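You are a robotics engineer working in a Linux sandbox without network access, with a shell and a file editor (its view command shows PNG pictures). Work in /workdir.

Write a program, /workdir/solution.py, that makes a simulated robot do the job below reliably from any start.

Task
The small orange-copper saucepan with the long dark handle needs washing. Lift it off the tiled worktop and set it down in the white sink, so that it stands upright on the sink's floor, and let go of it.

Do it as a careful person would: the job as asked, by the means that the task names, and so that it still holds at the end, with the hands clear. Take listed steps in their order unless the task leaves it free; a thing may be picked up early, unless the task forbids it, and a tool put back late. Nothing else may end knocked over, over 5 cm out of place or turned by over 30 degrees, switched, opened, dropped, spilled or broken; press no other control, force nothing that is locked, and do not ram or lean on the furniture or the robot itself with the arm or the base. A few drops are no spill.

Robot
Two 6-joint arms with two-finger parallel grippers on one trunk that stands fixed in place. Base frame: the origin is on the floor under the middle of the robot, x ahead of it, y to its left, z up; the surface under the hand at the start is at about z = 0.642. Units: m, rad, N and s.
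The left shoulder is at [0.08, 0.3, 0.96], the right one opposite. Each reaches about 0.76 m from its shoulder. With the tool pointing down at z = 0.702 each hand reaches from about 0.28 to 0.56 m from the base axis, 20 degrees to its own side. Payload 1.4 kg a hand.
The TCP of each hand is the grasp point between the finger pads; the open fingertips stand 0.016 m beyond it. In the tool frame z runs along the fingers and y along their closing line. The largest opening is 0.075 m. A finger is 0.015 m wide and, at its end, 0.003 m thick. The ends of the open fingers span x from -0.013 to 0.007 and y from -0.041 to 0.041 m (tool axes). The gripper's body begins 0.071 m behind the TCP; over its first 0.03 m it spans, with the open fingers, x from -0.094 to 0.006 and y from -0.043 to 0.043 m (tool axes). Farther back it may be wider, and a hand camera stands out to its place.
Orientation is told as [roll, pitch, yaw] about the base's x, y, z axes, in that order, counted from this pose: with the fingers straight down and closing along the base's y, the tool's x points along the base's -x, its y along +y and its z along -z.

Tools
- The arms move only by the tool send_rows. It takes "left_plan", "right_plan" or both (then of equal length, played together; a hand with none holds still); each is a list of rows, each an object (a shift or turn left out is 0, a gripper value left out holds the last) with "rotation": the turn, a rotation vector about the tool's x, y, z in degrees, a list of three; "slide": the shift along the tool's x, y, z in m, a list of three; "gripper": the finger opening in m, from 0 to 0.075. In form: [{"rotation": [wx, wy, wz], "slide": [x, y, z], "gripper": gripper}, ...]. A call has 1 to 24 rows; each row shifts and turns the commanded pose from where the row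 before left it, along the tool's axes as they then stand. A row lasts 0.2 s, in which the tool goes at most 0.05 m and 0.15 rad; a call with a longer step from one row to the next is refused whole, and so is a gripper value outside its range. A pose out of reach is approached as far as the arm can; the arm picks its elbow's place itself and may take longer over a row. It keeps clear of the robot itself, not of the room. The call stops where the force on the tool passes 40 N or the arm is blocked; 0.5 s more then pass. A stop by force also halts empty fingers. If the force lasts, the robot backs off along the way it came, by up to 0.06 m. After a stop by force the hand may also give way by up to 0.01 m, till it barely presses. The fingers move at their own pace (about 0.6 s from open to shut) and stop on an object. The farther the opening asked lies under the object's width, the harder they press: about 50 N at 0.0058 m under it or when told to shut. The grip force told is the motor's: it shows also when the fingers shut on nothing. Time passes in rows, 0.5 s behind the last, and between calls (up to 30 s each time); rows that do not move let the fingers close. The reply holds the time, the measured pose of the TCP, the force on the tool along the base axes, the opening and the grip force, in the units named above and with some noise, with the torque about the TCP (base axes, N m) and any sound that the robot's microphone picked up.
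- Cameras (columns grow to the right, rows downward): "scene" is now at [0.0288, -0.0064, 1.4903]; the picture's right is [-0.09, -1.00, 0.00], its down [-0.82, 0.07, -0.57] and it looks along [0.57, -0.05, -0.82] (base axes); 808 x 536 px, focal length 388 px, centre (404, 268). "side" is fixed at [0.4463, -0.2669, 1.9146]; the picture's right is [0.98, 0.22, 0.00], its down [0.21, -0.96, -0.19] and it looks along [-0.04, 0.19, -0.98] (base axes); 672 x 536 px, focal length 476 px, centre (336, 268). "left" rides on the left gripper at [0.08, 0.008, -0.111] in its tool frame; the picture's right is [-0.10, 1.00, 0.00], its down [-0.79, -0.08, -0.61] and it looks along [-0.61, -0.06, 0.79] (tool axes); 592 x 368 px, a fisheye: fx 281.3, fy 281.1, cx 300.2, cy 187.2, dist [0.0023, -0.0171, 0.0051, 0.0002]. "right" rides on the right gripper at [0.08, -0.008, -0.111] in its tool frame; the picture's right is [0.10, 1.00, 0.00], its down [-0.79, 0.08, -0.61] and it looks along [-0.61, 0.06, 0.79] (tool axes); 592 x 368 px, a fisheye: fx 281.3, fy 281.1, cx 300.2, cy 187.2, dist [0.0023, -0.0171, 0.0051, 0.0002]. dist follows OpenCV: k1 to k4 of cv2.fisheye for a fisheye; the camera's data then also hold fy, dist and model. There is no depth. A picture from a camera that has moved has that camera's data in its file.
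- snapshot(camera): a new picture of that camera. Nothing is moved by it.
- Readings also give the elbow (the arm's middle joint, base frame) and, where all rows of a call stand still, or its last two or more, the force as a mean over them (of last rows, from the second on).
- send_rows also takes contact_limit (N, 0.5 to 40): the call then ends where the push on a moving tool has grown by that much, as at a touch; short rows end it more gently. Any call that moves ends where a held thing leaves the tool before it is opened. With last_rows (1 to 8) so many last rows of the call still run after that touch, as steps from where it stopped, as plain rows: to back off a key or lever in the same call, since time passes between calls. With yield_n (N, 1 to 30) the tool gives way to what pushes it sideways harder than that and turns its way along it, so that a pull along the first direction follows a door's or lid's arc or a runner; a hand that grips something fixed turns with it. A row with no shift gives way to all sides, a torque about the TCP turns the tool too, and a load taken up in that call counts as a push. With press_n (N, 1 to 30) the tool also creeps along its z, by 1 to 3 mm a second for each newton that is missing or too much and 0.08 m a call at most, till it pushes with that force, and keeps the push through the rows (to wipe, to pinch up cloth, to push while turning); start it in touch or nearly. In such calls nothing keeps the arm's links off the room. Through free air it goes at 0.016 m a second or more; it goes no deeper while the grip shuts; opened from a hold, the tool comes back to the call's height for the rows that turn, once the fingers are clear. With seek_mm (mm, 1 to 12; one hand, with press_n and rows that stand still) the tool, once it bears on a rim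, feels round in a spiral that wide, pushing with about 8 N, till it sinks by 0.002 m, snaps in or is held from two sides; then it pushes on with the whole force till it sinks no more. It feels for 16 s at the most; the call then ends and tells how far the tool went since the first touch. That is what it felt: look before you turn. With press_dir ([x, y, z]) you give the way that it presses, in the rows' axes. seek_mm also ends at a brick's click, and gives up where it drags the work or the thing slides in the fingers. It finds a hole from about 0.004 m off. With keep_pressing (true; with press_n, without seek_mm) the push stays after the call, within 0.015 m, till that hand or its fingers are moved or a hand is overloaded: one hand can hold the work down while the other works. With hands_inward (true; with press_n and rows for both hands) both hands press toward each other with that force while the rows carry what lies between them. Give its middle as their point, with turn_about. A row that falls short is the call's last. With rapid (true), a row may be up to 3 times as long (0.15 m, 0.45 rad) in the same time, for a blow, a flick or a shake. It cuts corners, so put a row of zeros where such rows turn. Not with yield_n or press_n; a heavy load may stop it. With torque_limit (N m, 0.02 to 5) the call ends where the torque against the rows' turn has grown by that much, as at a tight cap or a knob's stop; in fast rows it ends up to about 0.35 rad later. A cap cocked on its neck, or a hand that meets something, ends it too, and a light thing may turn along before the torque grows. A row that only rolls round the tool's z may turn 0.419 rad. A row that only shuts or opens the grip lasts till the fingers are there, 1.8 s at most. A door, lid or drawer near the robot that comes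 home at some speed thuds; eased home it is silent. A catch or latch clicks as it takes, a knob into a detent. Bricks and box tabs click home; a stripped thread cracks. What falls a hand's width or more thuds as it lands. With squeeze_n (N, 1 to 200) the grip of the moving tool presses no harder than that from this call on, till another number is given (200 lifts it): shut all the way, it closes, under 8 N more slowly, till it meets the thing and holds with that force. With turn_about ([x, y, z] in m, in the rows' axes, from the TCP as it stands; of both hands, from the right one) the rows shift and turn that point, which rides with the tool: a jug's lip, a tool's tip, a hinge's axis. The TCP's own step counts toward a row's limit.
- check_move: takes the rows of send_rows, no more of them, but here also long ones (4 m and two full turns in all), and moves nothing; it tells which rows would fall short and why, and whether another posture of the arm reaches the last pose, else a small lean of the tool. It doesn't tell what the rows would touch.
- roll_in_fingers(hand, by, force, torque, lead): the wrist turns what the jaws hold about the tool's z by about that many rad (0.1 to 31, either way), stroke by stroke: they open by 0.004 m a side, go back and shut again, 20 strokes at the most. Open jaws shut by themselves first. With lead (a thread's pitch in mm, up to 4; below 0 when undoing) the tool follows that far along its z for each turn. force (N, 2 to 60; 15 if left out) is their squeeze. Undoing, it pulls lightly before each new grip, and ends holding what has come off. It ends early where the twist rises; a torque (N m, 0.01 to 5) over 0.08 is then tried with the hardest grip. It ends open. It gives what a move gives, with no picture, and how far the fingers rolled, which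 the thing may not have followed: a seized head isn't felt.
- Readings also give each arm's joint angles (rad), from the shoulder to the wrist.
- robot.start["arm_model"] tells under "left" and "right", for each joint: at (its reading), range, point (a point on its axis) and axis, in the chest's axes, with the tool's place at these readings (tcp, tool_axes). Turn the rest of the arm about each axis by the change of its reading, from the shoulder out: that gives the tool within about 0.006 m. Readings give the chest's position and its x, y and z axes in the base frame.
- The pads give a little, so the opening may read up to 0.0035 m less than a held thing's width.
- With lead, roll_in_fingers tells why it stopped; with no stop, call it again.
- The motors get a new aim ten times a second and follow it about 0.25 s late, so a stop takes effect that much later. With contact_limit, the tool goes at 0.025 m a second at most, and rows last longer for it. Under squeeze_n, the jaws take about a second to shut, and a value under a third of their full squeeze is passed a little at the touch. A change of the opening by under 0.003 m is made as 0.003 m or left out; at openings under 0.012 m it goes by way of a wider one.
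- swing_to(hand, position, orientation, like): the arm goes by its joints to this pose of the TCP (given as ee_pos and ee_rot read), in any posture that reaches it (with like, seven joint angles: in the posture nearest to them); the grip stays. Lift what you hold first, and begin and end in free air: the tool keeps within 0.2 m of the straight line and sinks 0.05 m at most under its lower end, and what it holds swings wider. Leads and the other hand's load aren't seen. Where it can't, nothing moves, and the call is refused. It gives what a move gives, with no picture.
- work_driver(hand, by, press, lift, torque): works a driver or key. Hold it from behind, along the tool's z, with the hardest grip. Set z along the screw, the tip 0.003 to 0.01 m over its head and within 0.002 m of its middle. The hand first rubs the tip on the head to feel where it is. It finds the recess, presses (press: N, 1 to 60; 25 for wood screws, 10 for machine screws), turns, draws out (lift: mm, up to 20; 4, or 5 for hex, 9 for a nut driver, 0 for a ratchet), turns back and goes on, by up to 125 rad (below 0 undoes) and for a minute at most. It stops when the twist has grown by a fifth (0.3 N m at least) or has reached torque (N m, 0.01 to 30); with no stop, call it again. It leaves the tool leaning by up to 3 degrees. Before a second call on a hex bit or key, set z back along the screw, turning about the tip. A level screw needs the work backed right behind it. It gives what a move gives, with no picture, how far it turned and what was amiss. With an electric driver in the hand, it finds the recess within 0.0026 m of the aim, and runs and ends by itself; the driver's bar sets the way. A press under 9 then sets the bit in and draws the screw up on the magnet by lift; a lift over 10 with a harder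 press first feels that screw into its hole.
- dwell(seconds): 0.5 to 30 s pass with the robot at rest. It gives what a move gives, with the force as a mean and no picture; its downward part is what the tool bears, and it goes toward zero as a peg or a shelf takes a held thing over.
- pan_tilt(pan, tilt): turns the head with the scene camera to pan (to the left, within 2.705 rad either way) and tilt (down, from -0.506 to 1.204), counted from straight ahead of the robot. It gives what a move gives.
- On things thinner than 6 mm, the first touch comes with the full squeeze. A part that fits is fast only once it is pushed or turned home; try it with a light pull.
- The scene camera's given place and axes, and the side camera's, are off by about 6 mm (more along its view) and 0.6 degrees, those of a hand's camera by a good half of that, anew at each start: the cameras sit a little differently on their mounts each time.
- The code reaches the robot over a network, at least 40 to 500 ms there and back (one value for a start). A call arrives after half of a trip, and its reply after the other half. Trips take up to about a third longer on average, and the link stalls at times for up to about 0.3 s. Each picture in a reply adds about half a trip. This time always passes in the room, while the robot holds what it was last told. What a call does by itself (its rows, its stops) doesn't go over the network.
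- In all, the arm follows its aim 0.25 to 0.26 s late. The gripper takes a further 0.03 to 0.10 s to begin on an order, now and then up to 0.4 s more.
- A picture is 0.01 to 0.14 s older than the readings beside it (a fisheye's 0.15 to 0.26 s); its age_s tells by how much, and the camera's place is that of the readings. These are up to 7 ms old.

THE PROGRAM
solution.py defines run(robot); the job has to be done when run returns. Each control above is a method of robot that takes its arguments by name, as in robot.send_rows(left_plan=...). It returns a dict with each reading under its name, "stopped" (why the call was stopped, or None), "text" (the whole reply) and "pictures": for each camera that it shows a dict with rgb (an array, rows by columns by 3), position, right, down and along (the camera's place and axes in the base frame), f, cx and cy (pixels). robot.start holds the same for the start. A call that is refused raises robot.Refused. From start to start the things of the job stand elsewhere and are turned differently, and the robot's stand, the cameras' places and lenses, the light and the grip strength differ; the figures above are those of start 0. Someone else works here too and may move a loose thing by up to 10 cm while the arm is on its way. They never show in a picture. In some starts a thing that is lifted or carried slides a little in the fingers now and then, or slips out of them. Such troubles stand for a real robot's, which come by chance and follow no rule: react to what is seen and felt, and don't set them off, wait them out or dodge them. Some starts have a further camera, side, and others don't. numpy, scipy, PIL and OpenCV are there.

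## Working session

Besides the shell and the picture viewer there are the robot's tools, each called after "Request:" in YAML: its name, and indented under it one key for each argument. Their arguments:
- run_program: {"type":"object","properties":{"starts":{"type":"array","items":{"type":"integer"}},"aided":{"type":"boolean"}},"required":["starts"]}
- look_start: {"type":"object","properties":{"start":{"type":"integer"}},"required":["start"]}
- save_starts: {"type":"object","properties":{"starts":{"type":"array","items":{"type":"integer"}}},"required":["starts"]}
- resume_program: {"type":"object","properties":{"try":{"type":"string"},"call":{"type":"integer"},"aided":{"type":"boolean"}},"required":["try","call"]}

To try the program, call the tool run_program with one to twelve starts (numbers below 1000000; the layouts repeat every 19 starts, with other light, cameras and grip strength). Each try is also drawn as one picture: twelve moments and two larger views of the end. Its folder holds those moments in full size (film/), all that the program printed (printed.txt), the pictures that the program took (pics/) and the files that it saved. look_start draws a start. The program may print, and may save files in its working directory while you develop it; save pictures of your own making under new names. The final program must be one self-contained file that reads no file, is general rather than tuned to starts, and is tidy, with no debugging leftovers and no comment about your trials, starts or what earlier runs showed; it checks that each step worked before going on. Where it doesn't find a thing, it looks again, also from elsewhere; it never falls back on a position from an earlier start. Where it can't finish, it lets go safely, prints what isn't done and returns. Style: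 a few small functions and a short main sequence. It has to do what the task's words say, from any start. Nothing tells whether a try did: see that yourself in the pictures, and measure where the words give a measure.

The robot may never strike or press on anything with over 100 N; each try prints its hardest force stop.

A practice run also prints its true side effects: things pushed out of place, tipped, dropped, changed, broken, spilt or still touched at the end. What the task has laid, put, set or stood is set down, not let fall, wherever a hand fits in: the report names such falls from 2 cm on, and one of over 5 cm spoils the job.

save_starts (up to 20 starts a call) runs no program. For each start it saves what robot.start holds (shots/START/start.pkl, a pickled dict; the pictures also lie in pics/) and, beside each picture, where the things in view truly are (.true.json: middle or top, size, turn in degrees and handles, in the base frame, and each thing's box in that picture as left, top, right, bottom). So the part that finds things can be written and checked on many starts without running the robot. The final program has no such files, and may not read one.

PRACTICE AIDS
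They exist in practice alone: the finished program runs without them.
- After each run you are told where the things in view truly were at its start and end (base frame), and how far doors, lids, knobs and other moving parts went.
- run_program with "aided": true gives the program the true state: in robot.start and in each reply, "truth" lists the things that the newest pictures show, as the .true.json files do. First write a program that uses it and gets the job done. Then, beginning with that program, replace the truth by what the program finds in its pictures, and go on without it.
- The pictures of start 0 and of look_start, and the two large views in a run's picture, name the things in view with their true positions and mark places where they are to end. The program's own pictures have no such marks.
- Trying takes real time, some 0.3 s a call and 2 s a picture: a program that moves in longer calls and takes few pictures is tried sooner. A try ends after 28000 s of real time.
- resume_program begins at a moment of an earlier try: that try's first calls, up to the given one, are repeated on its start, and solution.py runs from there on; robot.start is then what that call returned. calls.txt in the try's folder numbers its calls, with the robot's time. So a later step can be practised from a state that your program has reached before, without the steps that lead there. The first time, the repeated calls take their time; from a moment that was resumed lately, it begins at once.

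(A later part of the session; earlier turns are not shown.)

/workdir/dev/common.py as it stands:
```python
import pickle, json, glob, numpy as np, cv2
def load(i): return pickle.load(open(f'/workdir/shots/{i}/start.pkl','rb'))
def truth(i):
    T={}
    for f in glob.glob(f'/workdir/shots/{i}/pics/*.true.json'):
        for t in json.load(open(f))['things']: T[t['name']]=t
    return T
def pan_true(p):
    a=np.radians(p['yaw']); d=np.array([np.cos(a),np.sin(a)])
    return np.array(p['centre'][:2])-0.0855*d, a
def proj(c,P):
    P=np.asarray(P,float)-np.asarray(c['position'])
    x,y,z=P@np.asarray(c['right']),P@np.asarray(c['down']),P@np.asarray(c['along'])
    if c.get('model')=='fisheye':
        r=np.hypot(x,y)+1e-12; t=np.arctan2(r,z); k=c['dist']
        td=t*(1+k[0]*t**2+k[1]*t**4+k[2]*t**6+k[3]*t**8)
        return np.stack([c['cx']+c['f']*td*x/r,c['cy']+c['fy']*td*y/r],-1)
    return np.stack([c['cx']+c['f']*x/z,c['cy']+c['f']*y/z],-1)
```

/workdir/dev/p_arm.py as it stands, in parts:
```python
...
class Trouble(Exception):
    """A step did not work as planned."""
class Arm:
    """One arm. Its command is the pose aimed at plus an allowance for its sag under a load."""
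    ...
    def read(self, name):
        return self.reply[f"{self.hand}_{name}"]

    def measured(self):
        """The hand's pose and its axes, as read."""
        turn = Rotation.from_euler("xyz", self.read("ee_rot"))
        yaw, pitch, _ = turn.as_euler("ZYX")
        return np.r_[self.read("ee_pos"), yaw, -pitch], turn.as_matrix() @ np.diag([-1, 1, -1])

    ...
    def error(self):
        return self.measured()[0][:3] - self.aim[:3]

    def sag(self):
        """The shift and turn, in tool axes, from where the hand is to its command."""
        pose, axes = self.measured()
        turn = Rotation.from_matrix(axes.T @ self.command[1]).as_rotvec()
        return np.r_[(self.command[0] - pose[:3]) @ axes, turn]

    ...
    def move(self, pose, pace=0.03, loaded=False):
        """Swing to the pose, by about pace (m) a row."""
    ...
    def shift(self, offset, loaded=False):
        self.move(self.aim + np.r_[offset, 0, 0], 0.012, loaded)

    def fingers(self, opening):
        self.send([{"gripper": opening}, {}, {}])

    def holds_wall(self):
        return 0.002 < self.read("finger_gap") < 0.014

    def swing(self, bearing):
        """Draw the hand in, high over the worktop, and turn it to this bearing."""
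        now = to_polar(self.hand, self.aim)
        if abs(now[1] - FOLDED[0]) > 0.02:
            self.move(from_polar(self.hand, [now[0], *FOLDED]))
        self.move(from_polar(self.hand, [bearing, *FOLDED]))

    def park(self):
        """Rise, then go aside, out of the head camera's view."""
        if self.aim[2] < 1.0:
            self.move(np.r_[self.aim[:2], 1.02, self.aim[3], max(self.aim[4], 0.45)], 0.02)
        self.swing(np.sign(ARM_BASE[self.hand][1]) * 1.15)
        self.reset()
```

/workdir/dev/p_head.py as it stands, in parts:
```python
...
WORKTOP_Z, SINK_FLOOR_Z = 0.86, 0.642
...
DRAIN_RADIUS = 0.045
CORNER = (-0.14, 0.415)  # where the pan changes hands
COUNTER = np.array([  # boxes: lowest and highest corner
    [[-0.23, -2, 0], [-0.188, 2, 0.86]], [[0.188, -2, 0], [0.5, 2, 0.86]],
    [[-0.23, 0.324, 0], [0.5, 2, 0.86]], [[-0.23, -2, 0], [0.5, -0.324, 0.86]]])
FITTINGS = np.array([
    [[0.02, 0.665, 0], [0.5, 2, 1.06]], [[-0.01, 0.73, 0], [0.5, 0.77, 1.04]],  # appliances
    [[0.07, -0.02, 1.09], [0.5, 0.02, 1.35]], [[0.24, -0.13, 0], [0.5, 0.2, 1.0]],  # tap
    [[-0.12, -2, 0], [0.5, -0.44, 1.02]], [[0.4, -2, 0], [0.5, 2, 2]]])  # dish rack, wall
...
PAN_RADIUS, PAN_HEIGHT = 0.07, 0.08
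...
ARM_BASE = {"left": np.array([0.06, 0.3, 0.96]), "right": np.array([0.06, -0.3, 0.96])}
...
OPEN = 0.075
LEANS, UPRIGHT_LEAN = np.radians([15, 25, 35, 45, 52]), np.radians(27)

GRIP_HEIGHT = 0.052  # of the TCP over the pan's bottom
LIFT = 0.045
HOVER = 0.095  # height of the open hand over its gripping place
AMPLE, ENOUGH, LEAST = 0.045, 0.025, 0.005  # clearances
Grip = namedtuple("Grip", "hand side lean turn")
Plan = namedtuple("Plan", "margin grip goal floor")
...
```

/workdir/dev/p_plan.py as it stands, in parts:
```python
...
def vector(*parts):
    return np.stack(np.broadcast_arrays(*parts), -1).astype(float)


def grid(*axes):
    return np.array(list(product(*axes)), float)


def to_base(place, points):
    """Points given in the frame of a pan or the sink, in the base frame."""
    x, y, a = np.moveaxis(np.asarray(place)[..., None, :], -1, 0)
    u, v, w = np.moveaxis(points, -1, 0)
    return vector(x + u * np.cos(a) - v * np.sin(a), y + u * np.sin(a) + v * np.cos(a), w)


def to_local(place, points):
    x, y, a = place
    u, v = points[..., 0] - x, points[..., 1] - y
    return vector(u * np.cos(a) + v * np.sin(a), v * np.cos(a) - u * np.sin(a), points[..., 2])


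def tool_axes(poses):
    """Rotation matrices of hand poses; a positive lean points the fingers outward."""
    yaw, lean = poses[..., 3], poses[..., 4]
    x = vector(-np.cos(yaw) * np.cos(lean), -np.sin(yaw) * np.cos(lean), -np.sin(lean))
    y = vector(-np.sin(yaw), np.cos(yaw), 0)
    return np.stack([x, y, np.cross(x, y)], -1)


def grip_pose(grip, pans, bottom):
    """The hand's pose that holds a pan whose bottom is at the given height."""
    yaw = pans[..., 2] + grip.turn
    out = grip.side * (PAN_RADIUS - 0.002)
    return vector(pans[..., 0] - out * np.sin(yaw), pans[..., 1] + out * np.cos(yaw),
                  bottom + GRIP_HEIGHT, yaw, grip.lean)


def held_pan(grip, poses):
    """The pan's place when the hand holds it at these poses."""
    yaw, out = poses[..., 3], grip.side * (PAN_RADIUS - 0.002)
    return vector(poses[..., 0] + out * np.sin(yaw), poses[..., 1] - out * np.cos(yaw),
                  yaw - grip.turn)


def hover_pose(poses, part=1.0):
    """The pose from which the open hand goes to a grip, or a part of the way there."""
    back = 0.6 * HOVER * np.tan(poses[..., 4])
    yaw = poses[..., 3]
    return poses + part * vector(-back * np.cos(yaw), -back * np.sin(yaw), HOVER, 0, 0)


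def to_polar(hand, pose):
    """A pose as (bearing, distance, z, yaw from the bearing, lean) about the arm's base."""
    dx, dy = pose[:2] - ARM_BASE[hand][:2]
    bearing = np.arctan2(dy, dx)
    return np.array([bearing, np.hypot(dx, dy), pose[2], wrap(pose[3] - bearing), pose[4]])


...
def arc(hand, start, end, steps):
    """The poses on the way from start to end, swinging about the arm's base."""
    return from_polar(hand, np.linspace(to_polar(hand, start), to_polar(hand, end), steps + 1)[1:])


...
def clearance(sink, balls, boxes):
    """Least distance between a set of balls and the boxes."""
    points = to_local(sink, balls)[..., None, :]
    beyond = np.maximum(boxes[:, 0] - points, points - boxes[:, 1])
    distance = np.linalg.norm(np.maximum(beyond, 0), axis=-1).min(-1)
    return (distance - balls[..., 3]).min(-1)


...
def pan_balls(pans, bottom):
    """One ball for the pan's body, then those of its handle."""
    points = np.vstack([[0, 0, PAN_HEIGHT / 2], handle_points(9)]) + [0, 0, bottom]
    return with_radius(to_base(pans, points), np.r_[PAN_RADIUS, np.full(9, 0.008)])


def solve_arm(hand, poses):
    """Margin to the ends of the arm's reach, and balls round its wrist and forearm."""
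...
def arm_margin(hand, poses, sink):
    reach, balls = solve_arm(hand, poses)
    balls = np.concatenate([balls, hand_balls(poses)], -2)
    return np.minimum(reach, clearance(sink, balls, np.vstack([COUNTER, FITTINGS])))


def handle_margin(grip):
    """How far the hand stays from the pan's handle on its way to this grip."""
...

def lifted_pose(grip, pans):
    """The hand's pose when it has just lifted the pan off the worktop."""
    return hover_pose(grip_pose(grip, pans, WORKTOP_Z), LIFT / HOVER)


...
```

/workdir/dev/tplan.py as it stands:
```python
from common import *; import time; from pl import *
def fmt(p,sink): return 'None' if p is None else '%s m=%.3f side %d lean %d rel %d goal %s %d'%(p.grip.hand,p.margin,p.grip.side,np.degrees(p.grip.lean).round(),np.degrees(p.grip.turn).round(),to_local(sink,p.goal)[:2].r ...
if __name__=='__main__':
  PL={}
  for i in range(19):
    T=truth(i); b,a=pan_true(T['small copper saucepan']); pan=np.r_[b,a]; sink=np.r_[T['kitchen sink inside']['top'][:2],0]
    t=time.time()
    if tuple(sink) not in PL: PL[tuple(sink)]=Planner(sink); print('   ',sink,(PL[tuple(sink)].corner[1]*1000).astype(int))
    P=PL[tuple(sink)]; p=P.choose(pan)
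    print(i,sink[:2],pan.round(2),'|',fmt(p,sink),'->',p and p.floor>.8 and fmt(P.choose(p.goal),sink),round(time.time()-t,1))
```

```bash
cd /workdir/dev; cp p_plan.py p_plan_v1.py; python3 - <<'E'
import re
h=open('p_head.py').read()
h=h.replace("CORNER = (-0.14, 0.415)  # where the pan changes hands\n",
"SAFE_X = -0.14  # a lifted pan stays this far in, clear of the worktop's front edge\nCORNER = np.array([[SAFE_X, 0.415], [-0.08, 0.44]])  # between these the pan changes hands\n")
h=h.replace("GRIP_HEIGHT = 0.052  # of the TCP over the pan's bottom\n","GRIP_DEPTH = 0.042  # from the pan's rim to the TCP, along the fingers\n")
open('p_head.py','w').write(h)
p=open('p_plan.py').read()
p=p.replace("bottom + GRIP_HEIGHT, yaw, grip.lean)","bottom + PAN_HEIGHT - GRIP_DEPTH * np.cos(grip.lean), yaw, grip.lean)")
a=p.index("def lifted_pose"); 
p=p[:a]+'''def raised_pose(grip, pans, floor, sink):
    """The hand's pose with the pan just lifted off the worktop, or over its place in the sink."""
    if floor < WORKTOP_Z:
        return grip_pose(grip, pans, WORKTOP_Z + LIFT)
    poses = hover_pose(grip_pose(grip, pans, WORKTOP_Z), LIFT / HOVER)
    inward = np.maximum(0, SAFE_X - to_local(sink, held_pan(grip, poses))[..., 0])
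    return poses + vector(inward * np.cos(sink[2]), inward * np.sin(sink[2]), 0, 0, 0)


def station_margin(grip, pans, floor, sink):
    """Margin for taking up or setting down the pan at each of these places."""
    over, low = raised_pose(grip, pans, floor, sink), grip_pose(grip, pans, floor)
    poses = [over, low, hover_pose(low)]
    if floor < WORKTOP_Z:
        poses += [(over + low) / 2, hover_pose(low) + [0, 0, 0.1, 0, 0]]
    return arm_margin(grip.hand, np.array(poses), sink).min(0)


def carry_margin(grip, pan, goal, floor, sink):
    """Margin on the way from the pan's place to the goal."""
    way = arc(grip.hand, raised_pose(grip, pan, WORKTOP_Z, sink),
              raised_pose(grip, goal, floor, sink), 12)
    pans = held_pan(grip, way)
    load = clearance(sink, pan_balls(pans, WORKTOP_Z + LIFT), FITTINGS).min()
    at_start = clearance(sink, pan_balls(pan, WORKTOP_Z), FITTINGS)
    edge = to_local(sink, pans)[:, 0].min() - SAFE_X + AMPLE
    return min(arm_margin(grip.hand, way, sink).min(), load + max(0, AMPLE - at_start), edge)


def awkwardness(grip):
    """The hold is best with upright fingers and the handle's weight in line with them."""
    return 0.02 * abs(grip.lean - UPRIGHT_LEAN) + 0.012 * abs(np.cos(grip.turn))


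def worth(plan):
    return plan.margin - awkwardness(plan.grip) if plan else -1


class Planner:
    """Finds the grip and the goal that keep the most room all the way."""

    def __init__(self, sink):
        self.sink = sink
        turns = np.radians(np.arange(-180, 180, 10))
        grips = sorted((Grip(*g) for g in product(ARM_BASE, (1, -1), LEANS, turns)), key=awkwardness)
        self.grips = {grip: margin for grip in grips if (margin := handle_margin(grip)) > LEAST}
        self.floor = self.floor_places(turns)
        self.corner = self.corner_places(turns)

    def floor_places(self, turns):
        """Places on the sink's floor, with the pan's margin to the walls and the drain."""
        local = grid(np.linspace(-0.08, 0.08, 9), np.linspace(0.21, -0.21, 15), turns)
        places = to_base(self.sink, local) + [0, 0, self.sink[2]]
        balls = pan_balls(places, SINK_FLOOR_Z)
        margin = np.min([clearance(self.sink, balls[:, :1], COUNTER),
                         0.6 * clearance(self.sink, balls[:, 1:], COUNTER),
                         np.hypot(*local[:, :2].T) - DRAIN_RADIUS - PAN_RADIUS + ENOUGH], 0)
        return places[margin > ENOUGH], margin[margin > ENOUGH]

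    def corner_places(self, turns):
        """Places on the worktop's corner, with the worth of the right arm's way on from there."""
        near = to_base(self.sink, vector(*CORNER.T, 0))[0]
        stretch = np.linalg.norm((near - ARM_BASE["right"])[:2])
        x, y = (np.interp(stretch, [0.52, 0.58], ends[::-1]) for ends in CORNER.T)
        places = to_base(self.sink, vector(x, y, turns)) + [0, 0, self.sink[2]]
        return places, np.array([worth(self.best("right", pan, SINK_FLOOR_Z)) for pan in places])

    @cache
    def goals(self, grip, floor):
        """The few best places at which this grip sets the pan down, with their margins."""
        places, margin = self.floor if floor < WORKTOP_Z else self.corner
        near = solve_arm(grip.hand, raised_pose(grip, places, floor, self.sink))[0] > LEAST
        places = places[near]
        margin = np.minimum(margin[near], station_margin(grip, places, floor, self.sink))
        order = np.argsort(-np.minimum(margin, AMPLE) - 0.02 * places[:, 1])
        return [(places[k], margin[k]) for k in order[:8]]

    def best(self, hand, pan, floor):
        """This hand's best plan from the pan's place to the given floor, or None."""
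        best = None
        for grip in (g for g in self.grips if g.hand == hand):
            pick = min(self.grips[grip], station_margin(grip, pan, WORKTOP_Z, self.sink), AMPLE)
            if pick < LEAST or pick - awkwardness(grip) <= worth(best):
                continue
            for goal, place in self.goals(grip, floor):
                carry = carry_margin(grip, pan, goal, floor, self.sink)
                plan = Plan(min(pick, place, carry), grip, goal, floor)
                if plan.margin > LEAST and worth(plan) > worth(best):
                    best = plan
                if carry >= min(pick, place):
                    break
        return best

    def choose(self, pan):
        """Straight into the sink if that is safe enough, else by way of the corner."""
        direct = max((self.best(hand, pan, SINK_FLOOR_Z) for hand in ARM_BASE), key=worth)
        if worth(direct) >= ENOUGH:
            return direct
        corner = self.best("left", pan, WORKTOP_Z)
        return corner if corner and corner.margin > worth(direct) + LEAST else direct
'''
open('p_plan.py','w').write(p)
E
cat p_head.py p_plan.py > pl.py; python3 tplan.py
```

```text
    [ 0.518 -0.25   0.   ] [14 21 21 21 21 21 25 29 30 31 32 34 35 35 35 36 36 36 36 34 28 27 19 15
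 14 10 11 11 11 12 12 12 12 13 14 14]
0 [ 0.518 -0.25 ] [ 0.48  0.28 -2.27] | left m=0.037 side -1 lean 35 rel 50 goal [-0.12  0.42] -10 -> right m=0.039 side 1 lean 35 rel 90 goal [0.06 0.12] -80 14.6
    [ 0.568 -0.3    0.   ] [14 15 14 14 19 25 28 29 30 31 32 33 35 35 35 35 31 28 28 28 28 24 19 12
 13 13 13 13 13 14 17 17 17 17 17 17]
1 [ 0.568 -0.3  ] [0.54 0.22 3.05] | left m=0.028 side -1 lean 15 rel 120 goal [-0.11  0.43] -120 -> right m=0.045 side 1 lean 45 rel 150 goal [0.06 0.18] -80 9.3
    [ 0.568 -0.25   0.   ] [16 16 20 20 19 19 25 28 29 30 30 30 31 30 30 30 25 25 25 24 20 18 15 12
 15 15 15 15 15 15 14 14 18 19 19 17]
2 [ 0.568 -0.25 ] [ 0.63  0.29 -2.09] | left m=0.031 side -1 lean 45 rel 60 goal [-0.14  0.42] -60 -> right m=0.043 side 1 lean 35 rel 140 goal [0.02 0.18] -70 9.5
    [ 0.518 -0.3    0.   ] [21 21 21 21 21 24 28 29 30 31 32 34 36 37 39 41 41 41 36 28 25 21 14 14
 18 16  9  9  9  9  6  6  6  3  4  4]
3 [ 0.518 -0.3  ] [ 0.34  0.3  -1.61] | left m=0.039 side 1 lean 25 rel 90 goal [-0.08  0.44] -40 -> right m=0.044 side 1 lean 35 rel 100 goal [0.06 0.12] -100 12.8
    [ 0.568 -0.4    0.   ] [14 14 19 24 29 30 31 32 34 35 35 35 36 36 36 36 36 36 33 29 25 21 20 18
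 18 17 17 18 19 19 18 19 18 17 16 16]
4 [ 0.568 -0.4  ] [ 0.48  0.15 -1.34] | right m=0.044 side 1 lean 45 rel 130 goal [0.06 0.18] -80 -> False 9.1
5 [ 0.568 -0.25 ] [0.38 0.25 1.1 ] | left m=0.019 side -1 lean 25 rel -100 goal [-0.14  0.42] 140 -> left m=0.030 side 1 lean 25 rel 140 goal [-0.14  0.42] -80 2.4
6 [ 0.518 -0.3  ] [ 0.41  0.25 -1.97] | left m=0.039 side 1 lean 35 rel 90 goal [-0.08  0.44] -40 -> right m=0.044 side 1 lean 35 rel 100 goal [0.06 0.12] -100 0.8
    [ 0.518 -0.35   0.   ] [22 25 21 21 25 29 30 31 32 34 35 37 39 41 41 41 41 41 36 30 27 23 21 20
 23 19 17 18 19 19 19 15  6  1 21 21]
7 [ 0.518 -0.35 ] [ 0.47  0.2  -0.47] | right m=0.038 side 1 lean 45 rel 100 goal [0.06 0.12] -120 -> False 11.8
    [ 0.568 -0.2    0.   ] [16 16 21 13 13 12 14 18 25 27 28 29 30 30 30 22 20 17 16 14 14 12 10  5
  6 10 12 14 14 14 14 12 13 20 19 16]
8 [ 0.568 -0.2  ] [0.53 0.33 2.74] | left m=0.025 side -1 lean 25 rel 130 goal [-0.14  0.42] -80 -> right m=0.045 side 1 lean 45 rel 150 goal [0.04 0.18] -80 10.5
9 [ 0.518 -0.25 ] [ 0.43  0.44 -2.01] | left m=0.036 side 1 lean 35 rel 110 goal [-0.12  0.42] -60 -> right m=0.045 side 1 lean 35 rel 120 goal [0.06 0.15] -80 2.2
10 [ 0.518 -0.25 ] [ 0.48  0.3  -1.52] | left m=0.036 side 1 lean 25 rel 110 goal [-0.12  0.42] -60 -> right m=0.045 side 1 lean 35 rel 120 goal [0.06 0.15] -80 0.8
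11 [ 0.568 -0.4  ] [ 0.53  0.14 -3.09] | left m=0.025 side -1 lean 25 rel 120 goal [-0.08  0.44] -140 -> right m=0.044 side 1 lean 35 rel 170 goal [0.02 0.18] -90 0.7
12 [ 0.568 -0.3  ] [ 0.52  0.21 -2.6 ] | left m=0.030 side 1 lean 25 rel 120 goal [-0.11  0.43] -70 -> right m=0.044 side 1 lean 35 rel 130 goal [0.06 0.12] -90 0.8
13 [ 0.568 -0.3  ] [ 0.55  0.24 -2.11] | left m=0.035 side -1 lean 35 rel 60 goal [-0.11  0.43] -60 -> right m=0.044 side 1 lean 35 rel 120 goal [0.06 0.12] -80 0.6
14 [ 0.568 -0.25 ] [0.52 0.33 2.62] | left m=0.024 side 1 lean 35 rel -70 goal [-0.14  0.42] -10 -> right m=0.034 side 1 lean 45 rel 100 goal [0.08 0.12] -80 0.7
15 [ 0.568 -0.3  ] [ 0.53  0.31 -2.72] | left m=0.028 side -1 lean 15 rel 120 goal [-0.11  0.43] -120 -> right m=0.045 side 1 lean 45 rel 150 goal [0.06 0.18] -80 0.6
    [ 0.518 -0.2    0.   ] [16 16 17 17 17 14 19 25 28 29 30 30 30 30 30 30 30 28 28 28 23 21 15 12
 10 12 12 12 14 14 14 14 14 15 16 16]
16 [ 0.518 -0.2  ] [ 0.59  0.35 -2.16] | left m=0.024 side -1 lean 35 rel 70 goal [-0.14  0.42] -50 -> right m=0.044 side 1 lean 45 rel 130 goal [0.06 0.18] -80 9.8
17 [ 0.518 -0.3  ] [0.57 0.25 2.98] | left m=0.025 side -1 lean 25 rel 120 goal [-0.08  0.44] -90 -> right m=0.045 side 1 lean 35 rel 150 goal [0.06 0.18] -80 0.7
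18 [ 0.518 -0.3  ] [ 0.57  0.22 -2.57] | left m=0.025 side -1 lean 25 rel 120 goal [-0.08  0.44] -90 -> right m=0.045 side 1 lean 35 rel 150 goal [0.06 0.18] -80 0.7
```

```bash
cd /workdir/dev; cat > p_dbg.py <<'E'

import pickle
LOG=open('log.txt','w'); DATA=[]
def say(*a): print(*a,file=LOG,flush=True)
def things(r): 
    t=r.get('truth') or []; t=t['things'] if isinstance(t,dict) else t
    return {x['name']:x for x in t}
def pan_of(r):
    p=things(r).get('small copper saucepan')
    if p is None: return None,'-'
    a=np.radians(p['yaw']); b=np.array(p['centre'][:2])-.0855*np.array([np.cos(a),np.sin(a)])
    return np.r_[b,a],'PAN %s %d tilt %d foot %.3f dh %.3f'%(b.round(3),p['yaw'],p['tilt'],p['foot_top_z'][0],p['handles'][0][2]-p['centre'][2]-.037)
def log(arm):
    r=arm.reply; m,ax=arm.measured(); s=arm.sag()
    say('  t%.1f %s'%(r['time_s'],arm.hand[0]),arm.aim.round(3),'e',(arm.error()*1000).round(0).astype(int),np.degrees(Rotation.from_matrix(tool_axes(arm.aim).T@ax).as_rotvec()).round(0).astype(int),'sag',((ax@s[:3])*1000).round().astype(int),np.degrees(s[3:]).round().astype(int),'Fz',arm.read('contact_force')[2],'gap',arm.read('finger_gap'),arm.read('gripper_force'),pan_of(r)[1],(r['stopped'] or '')[:70],[l[:90] for l in r['text'].split('\n') if 'reach' in l or 'sound' in l or 'heard' in l] or '')
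def record(robot,cam,tag,extra=None):
    r=robot.snapshot(camera=cam); p,t=pan_of(r); say('   ',tag,cam,t)
    DATA.append(dict(tag=tag,cam=cam,pic=r['pictures'][cam],things=things(r),extra=extra,read={k:v for k,v in r.items() if k.startswith(('left','right','head'))}))
    pickle.dump(DATA,open('data.pkl','wb')); return p
E
cat > p_aided.py <<'E'

def pick_up(robot,arm,g,pan,sink):
    low=grip_pose(g,pan,WORKTOP_Z); hov=hover_pose(low)
    arm.swing(to_polar(arm.hand,hov)[0]); arm.move(hov)
    now=record(robot,arm.hand,'hover',(g._asdict(),pan))
    if now is None or np.hypot(*(now-pan)[:2])>.015: raise Trouble('moved')
    arm.move(low,.015)
    if np.linalg.norm(arm.error())>.006: arm.shift(-arm.error())
    record(robot,arm.hand,'low',(g._asdict(),pan))
    arm.fingers(0.0); z0=arm.measured()[0][2]
    if not arm.holds_wall(): raise Trouble('missed')
    up=raised_pose(g,pan,WORKTOP_Z,sink)
    arm.move((low+up)/2,.012); arm.move(up,.012,True); arm.move(up,.012,True)
    record(robot,arm.hand,'up',(g._asdict(),pan))
    return z0

def run(robot):
    arms={h:Arm(robot,h) for h in ARM_BASE}
    sink=np.r_[things(robot.start)['kitchen sink inside']['top'][:2],0]
    for a in arms.values(): a.park()
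    robot.pan_tilt(pan=0.05,tilt=0.95)
    P=Planner(sink)
    for attempt in range(7):
        pan=record(robot,'scene','look')
        if pan is None or DATA[-1]['things']['small copper saucepan']['centre'][2]<.9: break
        plan=P.choose(pan); g=plan.grip; say('PLAN',round(plan.margin,3),g.hand,g.side,np.degrees([g.lean,g.turn]).round(),plan.goal.round(3),plan.floor)
        arm=arms[g.hand]
        try:
            z0=pick_up(robot,arm,g,pan,sink)
            over,end=raised_pose(g,plan.goal,plan.floor,sink),grip_pose(g,plan.goal,plan.floor)
            n=int(np.linalg.norm((over-arm.aim)[:2])/.2)+1
            for w in arc(arm.hand,arm.aim,over,n): arm.move(w,.022,True)
            end[2]=z0+plan.floor-WORKTOP_Z
            if plan.floor<WORKTOP_Z: arm.move(end+[0,0,.05,0,0],.025,True)
            arm.move(end+[0,0,.008,0,0],.01,True)
            arm.move(end,.01)
            for k in range(4):
                if arm.error()[2]>.004: break
                arm.shift([0,0,-.008]); 
            if arm.error()[2]>.012: arm.shift([0,0,arm.error()[2]-.006])
            arm.fingers(OPEN)
            arm.move(hover_pose(grip_pose(g,plan.goal,plan.floor)),.015); record(robot,arm.hand,'released',(g._asdict(),plan.goal))
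            if plan.floor<WORKTOP_Z: arm.move(over+[0,0,.02,0,0])
            arm.park()
        except Trouble as e:
            say('TROUBLE',e); arm.fingers(OPEN); arm.park()
E
cat p_head.py p_plan.py p_arm.py p_dbg.py p_aided.py > ../solution.py
```

```text
(no output)
```

Request:
run_program:
  starts: [22,23,24,26,28,29,30,31]
  aided: true

```text
start 22: the program ran to its end; ended at 96 s after 47 calls; force stops 0; side effects: milk pan tipped; milk pan was dropped, not set down; small copper saucepan was let fall 15 cm into its place; picture: runs/007_start22/film.png
truly, at the start (base frame, m): small copper saucepan middle [0.338, 0.217, 0.915], turned -92.0 degrees; kitchen sink inside top [0.518, -0.3, 0.642], turned -90.0 degrees; toaster browning dial middle [0.543, 0.42, 0.898], turned to 100.0 degrees (shut 0.0, open 250.0); toaster cancel button middle [0.546, 0.48, 0.898], slid to -0.0 (shut 0.0, open 0.002); odds and ends drawer middle [0.473, 0.389, 0.68], slid to 0.0 (shut 0.0, open 0.328); toaster lever middle [0.652, 0.45, 0.986], slid to -0.0 (shut 0.0, open 0.076); toaster middle [0.683, 0.45, 0.955], turned -90.0 degrees; toaster cord middle [0.867, 0.326, 0.879]; second tap spout middle [0.717, -0.3, 1.142], turned to 0.0 degrees (shut 0.0, open 60.0); second hot tap middle [0.795, -0.21, 0.976], turned to 0.0 degrees (shut 0.0, open 85.0); second cold tap middle [0.795, -0.39, 0.976], turned to 0.0 degrees (shut 0.0, open 85.0)
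truly, at the end (base frame, m): small copper saucepan middle [0.563, -0.18, 0.69], turned -42.0 degrees; kitchen sink inside top [0.518, -0.3, 0.642], turned -90.0 degrees; toaster cancel button middle [0.546, 0.48, 0.898], slid to -0.0 (shut 0.0, open 0.002); toaster browning dial middle [0.543, 0.42, 0.898], turned to 100.0 degrees (shut 0.0, open 250.0)
truly, parts that move: toaster browning dial turns from 0 (shut) to 250 (open) degrees: 100 at the start, 100 to 100 on the way, 100 at the end; toaster cancel button slides from 0 (shut) to 2 (open) mm: -0 at the start, -0 to -0 on the way, -0 at the end; odds and ends drawer slides from 0 (shut) to 328 (open) mm: 0 at the start, 0 to 0 on the way, 0 at the end; toaster lever slides from 0 (shut) to 76 (open) mm: -0 at the start, -0 to -0 on the way, -0 at the end; second tap spout turns from 0 (shut) to 60 (open) degrees: 0 at the start, 0 to 0 on the way, 0 at the end; second hot tap turns from 0 (shut) to 85 (open) degrees: 0 at the start, 0 to 0 on the way, 0 at the end; second cold tap turns from 0 (shut) to 85 (open) degrees: 0 at the start, 0 to 0 on the way, 0 at the end; kettle switch turns from 0 (shut) to 14 (open) degrees: 0 at the start, 0 to 0 on the way, 0 at the end

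start 23: the program crashed; ended at 0 s after 0 calls; force stops 0; side effects: none; picture: runs/007_start23/film.png
truly, at the start (base frame, m): small copper saucepan middle [0.503, 0.062, 0.915], turned -77.0 degrees; toaster browning dial middle [0.592, 0.32, 0.898], turned to 100.0 degrees (shut 0.0, open 250.0); odds and ends drawer middle [0.523, 0.289, 0.68], slid to 0.0 (shut 0.0, open 0.328); toaster lever middle [0.701, 0.35, 0.986], slid to -0.0 (shut 0.0, open 0.076); toaster middle [0.732, 0.35, 0.955], turned -90.0 degrees; kettle switch middle [0.623, 0.663, 0.898], turned to 0.0 degrees (shut 0.0, open 14.0)
truly, at the end (base frame, m): small copper saucepan middle [0.503, 0.062, 0.915], turned -77.0 degrees; toaster browning dial middle [0.592, 0.32, 0.898], turned to 100.0 degrees (shut 0.0, open 250.0); odds and ends drawer middle [0.523, 0.289, 0.68], slid to 0.0 (shut 0.0, open 0.328); toaster lever middle [0.701, 0.35, 0.986], slid to -0.0 (shut 0.0, open 0.076); toaster middle [0.732, 0.35, 0.955], turned -90.0 degrees; kettle switch middle [0.623, 0.663, 0.898], turned to 0.0 degrees (shut 0.0, open 14.0)
truly, parts that move: toaster browning dial turns from 0 (shut) to 250 (open) degrees: 100 at the start, 100 to 100 on the way, 100 at the end; odds and ends drawer slides from 0 (shut) to 328 (open) mm: 0 at the start, 0 to 0 on the way, 0 at the end; toaster lever slides from 0 (shut) to 76 (open) mm: -0 at the start, -0 to -0 on the way, -0 at the end; kettle switch turns from 0 (shut) to 14 (open) degrees: 0 at the start, 0 to 0 on the way, 0 at the end
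Traceback (most recent call last):
  File "solution.py", line 429, in run
    sink=np.r_[things(robot.start)['kitchen sink inside']['top'][:2],0]
               ~~~~~~~~~~~~~~~~~~~^^^^^^^^^^^^^^^^^^^^^^^
KeyError: 'kitchen sink inside'

start 24: the program ran to its end; ended at 125 s after 63 calls; force stops 0; side effects: none; picture: runs/007_start24/film.png
truly, at the start (base frame, m): small copper saucepan middle [0.422, 0.324, 0.915], turned 63.0 degrees; kitchen sink inside top [0.568, -0.25, 0.642], turned -90.0 degrees; toaster browning dial middle [0.592, 0.47, 0.898], turned to 100.0 degrees (shut 0.0, open 250.0); toaster cancel button middle [0.595, 0.53, 0.898], slid to -0.0 (shut 0.0, open 0.002); odds and ends drawer middle [0.523, 0.439, 0.68], slid to 0.0 (shut 0.0, open 0.328); toaster lever middle [0.701, 0.5, 0.986], slid to -0.0 (shut 0.0, open 0.076); toaster middle [0.732, 0.5, 0.955], turned -90.0 degrees; toaster cord middle [0.916, 0.376, 0.879]
truly, at the end (base frame, m): small copper saucepan middle [0.623, -0.219, 0.697], turned -96.0 degrees; kitchen sink inside top [0.568, -0.25, 0.642], turned -90.0 degrees
truly, parts that move: toaster browning dial turns from 0 (shut) to 250 (open) degrees: 100 at the start, 100 to 100 on the way, 100 at the end; toaster cancel button slides from 0 (shut) to 2 (open) mm: -0 at the start, -0 to -0 on the way, -0 at the end; odds and ends drawer slides from 0 (shut) to 328 (open) mm: 0 at the start, 0 to 0 on the way, 0 at the end; toaster lever slides from 0 (shut) to 76 (open) mm: -0 at the start, -0 to -0 on the way, -0 at the end; second tap spout turns from 0 (shut) to 60 (open) degrees: 0 at the start, 0 to 0 on the way, 0 at the end; second hot tap turns from 0 (shut) to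 85 (open) degrees: 0 at the start, 0 to 0 on the way, 0 at the end; second cold tap turns from 0 (shut) to 85 (open) degrees: 0 at the start, 0 to 0 on the way, 0 at the end; sink cupboard left door turns from 0 (shut) to 100 (open) degrees: 0 at the start, 0 to 0 on the way, 0 at the end

start 26: the program ran to its end; ended at 86 s after 34 calls; force stops 0; side effects: none; picture: runs/007_start26/film.png
truly, at the start (base frame, m): small copper saucepan middle [0.548, 0.159, 0.915], turned -27.0 degrees; kitchen sink inside top [0.518, -0.35, 0.642], turned -90.0 degrees; toaster browning dial middle [0.542, 0.37, 0.898], turned to 100.0 degrees (shut 0.0, open 250.0); odds and ends drawer middle [0.473, 0.339, 0.68], slid to 0.0 (shut 0.0, open 0.328); toaster lever middle [0.651, 0.4, 0.986], slid to -0.0 (shut 0.0, open 0.076); toaster middle [0.682, 0.4, 0.955], turned -90.0 degrees; second hot tap middle [0.795, -0.26, 0.976], turned to 0.0 degrees (shut 0.0, open 85.0); second tap spout middle [0.717, -0.35, 1.142], turned to 0.0 degrees (shut 0.0, open 60.0); second cold tap middle [0.795, -0.44, 0.976], turned to 0.0 degrees (shut 0.0, open 85.0); plug middle [0.792, -0.096, 0.885], turned -90.0 degrees
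truly, at the end (base frame, m): small copper saucepan middle [0.543, -0.313, 0.697], turned -118.0 degrees; kitchen sink inside top [0.518, -0.35, 0.642], turned -90.0 degrees; toaster browning dial middle [0.542, 0.37, 0.898], turned to 100.0 degrees (shut 0.0, open 250.0)
truly, parts that move: toaster browning dial turns from 0 (shut) to 250 (open) degrees: 100 at the start, 100 to 100 on the way, 100 at the end; odds and ends drawer slides from 0 (shut) to 328 (open) mm: 0 at the start, 0 to 0 on the way, 0 at the end; toaster lever slides from 0 (shut) to 76 (open) mm: -0 at the start, -0 to -0 on the way, -0 at the end; second hot tap turns from 0 (shut) to 85 (open) degrees: 0 at the start, 0 to 0 on the way, 0 at the end; second tap spout turns from 0 (shut) to 60 (open) degrees: 0 at the start, 0 to 0 on the way, 0 at the end; second cold tap turns from 0 (shut) to 85 (open) degrees: 0 at the start, 0 to 0 on the way, 0 at the end

start 28: the program crashed; ended at 101 s after 52 calls; force stops 0; side effects: none; picture: runs/007_start28/film.png
truly, at the start (base frame, m): small copper saucepan middle [0.398, 0.359, 0.915], turned -115.0 degrees; kitchen sink inside top [0.518, -0.25, 0.642], turned -90.0 degrees; toaster browning dial middle [0.542, 0.47, 0.898], turned to 100.0 degrees (shut 0.0, open 250.0); odds and ends drawer middle [0.473, 0.439, 0.68], slid to 0.0 (shut 0.0, open 0.328); kettle switch middle [0.573, 0.813, 0.898], turned to 0.0 degrees (shut 0.0, open 14.0); second cold tap middle [0.795, -0.34, 0.976], turned to 0.0 degrees (shut 0.0, open 85.0); toaster lever middle [0.651, 0.5, 0.986], slid to -0.0 (shut 0.0, open 0.076); second tap spout middle [0.717, -0.25, 1.142], turned to 0.0 degrees (shut 0.0, open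 60.0); tea towel drawer middle [0.473, 0.886, 0.68], slid to -0.0 (shut 0.0, open 0.328); second hot tap middle [0.795, -0.16, 0.976], turned to 0.0 degrees (shut 0.0, open 85.0); toaster middle [0.682, 0.5, 0.955], turned -90.0 degrees
truly, at the end (base frame, m): small copper saucepan middle [0.573, -0.181, 0.697], turned -83.0 degrees; kitchen sink inside top [0.518, -0.25, 0.642], turned -90.0 degrees; second hot tap middle [0.795, -0.16, 0.976], turned to 0.0 degrees (shut 0.0, open 85.0); plug middle [0.792, -0.084, 0.885], turned -90.0 degrees; second tap spout middle [0.717, -0.25, 1.142], turned to 0.0 degrees (shut 0.0, open 60.0); second cold tap middle [0.795, -0.34, 0.976], turned to 0.0 degrees (shut 0.0, open 85.0); toaster browning dial middle [0.542, 0.47, 0.898], turned to 100.0 degrees (shut 0.0, open 250.0)
truly, parts that move: toaster browning dial turns from 0 (shut) to 250 (open) degrees: 100 at the start, 100 to 100 on the way, 100 at the end; odds and ends drawer slides from 0 (shut) to 328 (open) mm: 0 at the start, 0 to 0 on the way, 0 at the end; kettle switch turns from 0 (shut) to 14 (open) degrees: 0 at the start, 0 to 0 on the way, 0 at the end; second cold tap turns from 0 (shut) to 85 (open) degrees: 0 at the start, 0 to 0 on the way, 0 at the end; toaster lever slides from 0 (shut) to 76 (open) mm: -0 at the start, -0 to -0 on the way, -0 at the end; second tap spout turns from 0 (shut) to 60 (open) degrees: 0 at the start, 0 to 0 on the way, 0 at the end; tea towel drawer slides from 0 (shut) to 328 (open) mm: -0 at the start, -0 to -0 on the way, -0 at the end; second hot tap turns from 0 (shut) to 85 (open) degrees: 0 at the start, 0 to 0 on the way, 0 at the end
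Traceback (most recent call last):
  File "solution.py", line 454, in run
    arm.park()
    ~~~~~~~~^^
  File "solution.py", line 389, in park
    self.move(np.r_[self.aim[:2], 1.02, self.aim[3], max(self.aim[4], 0.45)], 0.02)
    ~~~~~~~~~^^^^^^^^^^^^^^^^^^^^^^^^^^^^^^^^^^^^^^^^^^^^^^^^^^^^^^^^^^^^^^^^^^^^^^
  File "solution.py", line 368, in move
    self.send(rows[first:first + 24])
    ~~~~~~~~~^^^^^^^^^^^^^^^^^^^^^^^^
  File "solution.py", line 345, in send
    raise Trouble(f"the {self.hand} arm stopped: {self.reply['stopped'] or 'out of reach'}")
<run_path>.Trouble: the right arm stopped: out of reach

During handling of the above exception, another exception occurred:

Traceback (most recent call last):
  File "solution.py", line 456, in run
    say('TROUBLE',e); arm.fingers(OPEN); arm.park()
                                         ~~~~~~~~^^
  File "solution.py", line 389, in park
    self.move(np.r_[self.aim[:2], 1.02, self.aim[3], max(self.aim[4], 0.45)], 0.02)
    ~~~~~~~~~^^^^^^^^^^^^^^^^^^^^^^^^^^^^^^^^^^^^^^^^^^^^^^^^^^^^^^^^^^^^^^^^^^^^^^
  File "solution.py", line 368, in move
    self.send(rows[first:first + 24])
    ~~~~~~~~~^^^^^^^^^^^^^^^^^^^^^^^^
  File "solution.py", line 345, in send
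    raise Trouble(f"the {self.hand} arm stopped: {self.reply['stopped'] or 'out of reach'}")
<run_path>.Trouble: the right arm stopped: out of reach

start 29: the program ran to its end; ended at 109 s after 53 calls; force stops 0; side effects: none; picture: runs/007_start29/film.png
truly, at the start (base frame, m): small copper saucepan middle [0.488, 0.219, 0.915], turned -87.0 degrees; kitchen sink inside top [0.518, -0.25, 0.642], turned -90.0 degrees; toaster browning dial middle [0.542, 0.47, 0.898], turned to 100.0 degrees (shut 0.0, open 250.0); odds and ends drawer middle [0.473, 0.439, 0.68], slid to 0.0 (shut 0.0, open 0.328); toaster cancel button middle [0.545, 0.53, 0.898], slid to -0.0 (shut 0.0, open 0.002); second cold tap middle [0.795, -0.34, 0.976], turned to 0.0 degrees (shut 0.0, open 85.0); toaster lever middle [0.651, 0.5, 0.986], slid to -0.0 (shut 0.0, open 0.076); second tap spout middle [0.717, -0.25, 1.142], turned to 0.0 degrees (shut 0.0, open 60.0); toaster middle [0.682, 0.5, 0.955], turned -90.0 degrees; second hot tap middle [0.795, -0.16, 0.976], turned to 0.0 degrees (shut 0.0, open 85.0); plug middle [0.792, -0.092, 0.885], turned -90.0 degrees
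truly, at the end (base frame, m): small copper saucepan middle [0.583, -0.184, 0.697], turned -90.0 degrees; kitchen sink inside top [0.518, -0.25, 0.642], turned -90.0 degrees; toaster browning dial middle [0.542, 0.47, 0.898], turned to 100.0 degrees (shut 0.0, open 250.0)
truly, parts that move: toaster browning dial turns from 0 (shut) to 250 (open) degrees: 100 at the start, 100 to 100 on the way, 100 at the end; odds and ends drawer slides from 0 (shut) to 328 (open) mm: 0 at the start, 0 to 0 on the way, 0 at the end; toaster cancel button slides from 0 (shut) to 2 (open) mm: -0 at the start, -0 to -0 on the way, -0 at the end; second cold tap turns from 0 (shut) to 85 (open) degrees: 0 at the start, 0 to 0 on the way, 0 at the end; toaster lever slides from 0 (shut) to 76 (open) mm: -0 at the start, -0 to -0 on the way, -0 at the end; second tap spout turns from 0 (shut) to 60 (open) degrees: 0 at the start, 0 to 0 on the way, 0 at the end; second hot tap turns from 0 (shut) to 85 (open) degrees: 0 at the start, 0 to 0 on the way, 0 at the end; sink cupboard left door turns from 0 (shut) to 100 (open) degrees: 0 at the start, 0 to 0 on the way, 0 at the end

start 30: the program ran to its end; ended at 102 s after 54 calls; force stops 0; side effects: none; picture: runs/007_start30/film.png
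truly, at the start (base frame, m): small copper saucepan middle [0.447, 0.133, 0.915], turned -177.0 degrees; kitchen sink inside top [0.568, -0.4, 0.642], turned -90.0 degrees; toaster browning dial middle [0.592, 0.32, 0.898], turned to 100.0 degrees (shut 0.0, open 250.0); odds and ends drawer middle [0.523, 0.289, 0.68], slid to 0.0 (shut 0.0, open 0.328); toaster lever middle [0.701, 0.35, 0.986], slid to -0.0 (shut 0.0, open 0.076); toaster middle [0.732, 0.35, 0.955], turned -90.0 degrees; kettle switch middle [0.623, 0.663, 0.898], turned to 0.0 degrees (shut 0.0, open 14.0)
truly, at the end (base frame, m): small copper saucepan middle [0.568, -0.311, 0.697], turned -95.0 degrees; kitchen sink inside top [0.568, -0.4, 0.642], turned -90.0 degrees
truly, parts that move: toaster browning dial turns from 0 (shut) to 250 (open) degrees: 100 at the start, 100 to 100 on the way, 100 at the end; odds and ends drawer slides from 0 (shut) to 328 (open) mm: 0 at the start, 0 to 0 on the way, 0 at the end; toaster lever slides from 0 (shut) to 76 (open) mm: -0 at the start, -0 to -0 on the way, -0 at the end; kettle switch turns from 0 (shut) to 14 (open) degrees: 0 at the start, 0 to 0 on the way, 0 at the end; second tap spout turns from 0 (shut) to 60 (open) degrees: 0 at the start, 0 to 0 on the way, 0 at the end; second hot tap turns from 0 (shut) to 85 (open) degrees: 0 at the start, 0 to 0 on the way, 0 at the end; second cold tap turns from 0 (shut) to 85 (open) degrees: 0 at the start, 0 to 0 on the way, 0 at the end; sink cupboard left door turns from 0 (shut) to 100 (open) degrees: 0 at the start, 0 to 0 on the way, 0 at the end

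start 31: the program ran to its end; ended at 120 s after 64 calls; force stops 0; side effects: none; picture: runs/007_start31/film.png
truly, at the start (base frame, m): small copper saucepan middle [0.445, 0.165, 0.915], turned -149.0 degrees; kitchen sink inside top [0.568, -0.3, 0.642], turned -90.0 degrees; toaster browning dial middle [0.592, 0.42, 0.898], turned to 100.0 degrees (shut 0.0, open 250.0); odds and ends drawer middle [0.523, 0.389, 0.68], slid to 0.0 (shut 0.0, open 0.328); toaster cancel button middle [0.595, 0.48, 0.898], slid to -0.0 (shut 0.0, open 0.002); toaster lever middle [0.701, 0.45, 0.986], slid to -0.0 (shut 0.0, open 0.076); second tap spout middle [0.767, -0.3, 1.142], turned to 0.0 degrees (shut 0.0, open 60.0)
truly, at the end (base frame, m): small copper saucepan middle [0.593, -0.206, 0.697], turned -92.0 degrees; kitchen sink inside top [0.568, -0.3, 0.642], turned -90.0 degrees
truly, parts that move: toaster browning dial turns from 0 (shut) to 250 (open) degrees: 100 at the start, 100 to 100 on the way, 100 at the end; odds and ends drawer slides from 0 (shut) to 328 (open) mm: 0 at the start, 0 to 0 on the way, 0 at the end; toaster cancel button slides from 0 (shut) to 2 (open) mm: -0 at the start, -0 to -0 on the way, -0 at the end; toaster lever slides from 0 (shut) to 76 (open) mm: -0 at the start, -0 to -0 on the way, -0 at the end; second tap spout turns from 0 (shut) to 60 (open) degrees: 0 at the start, 0 to 0 on the way, 0 at the end; second hot tap turns from 0 (shut) to 85 (open) degrees: 0 at the start, 0 to 0 on the way, 0 at the end; second cold tap turns from 0 (shut) to 85 (open) degrees: 0 at the start, 0 to 0 on the way, 0 at the end; sink cupboard left door turns from 0 (shut) to 100 (open) degrees: 0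 at the start, 0 to 0 on the way, 0 at the end
```

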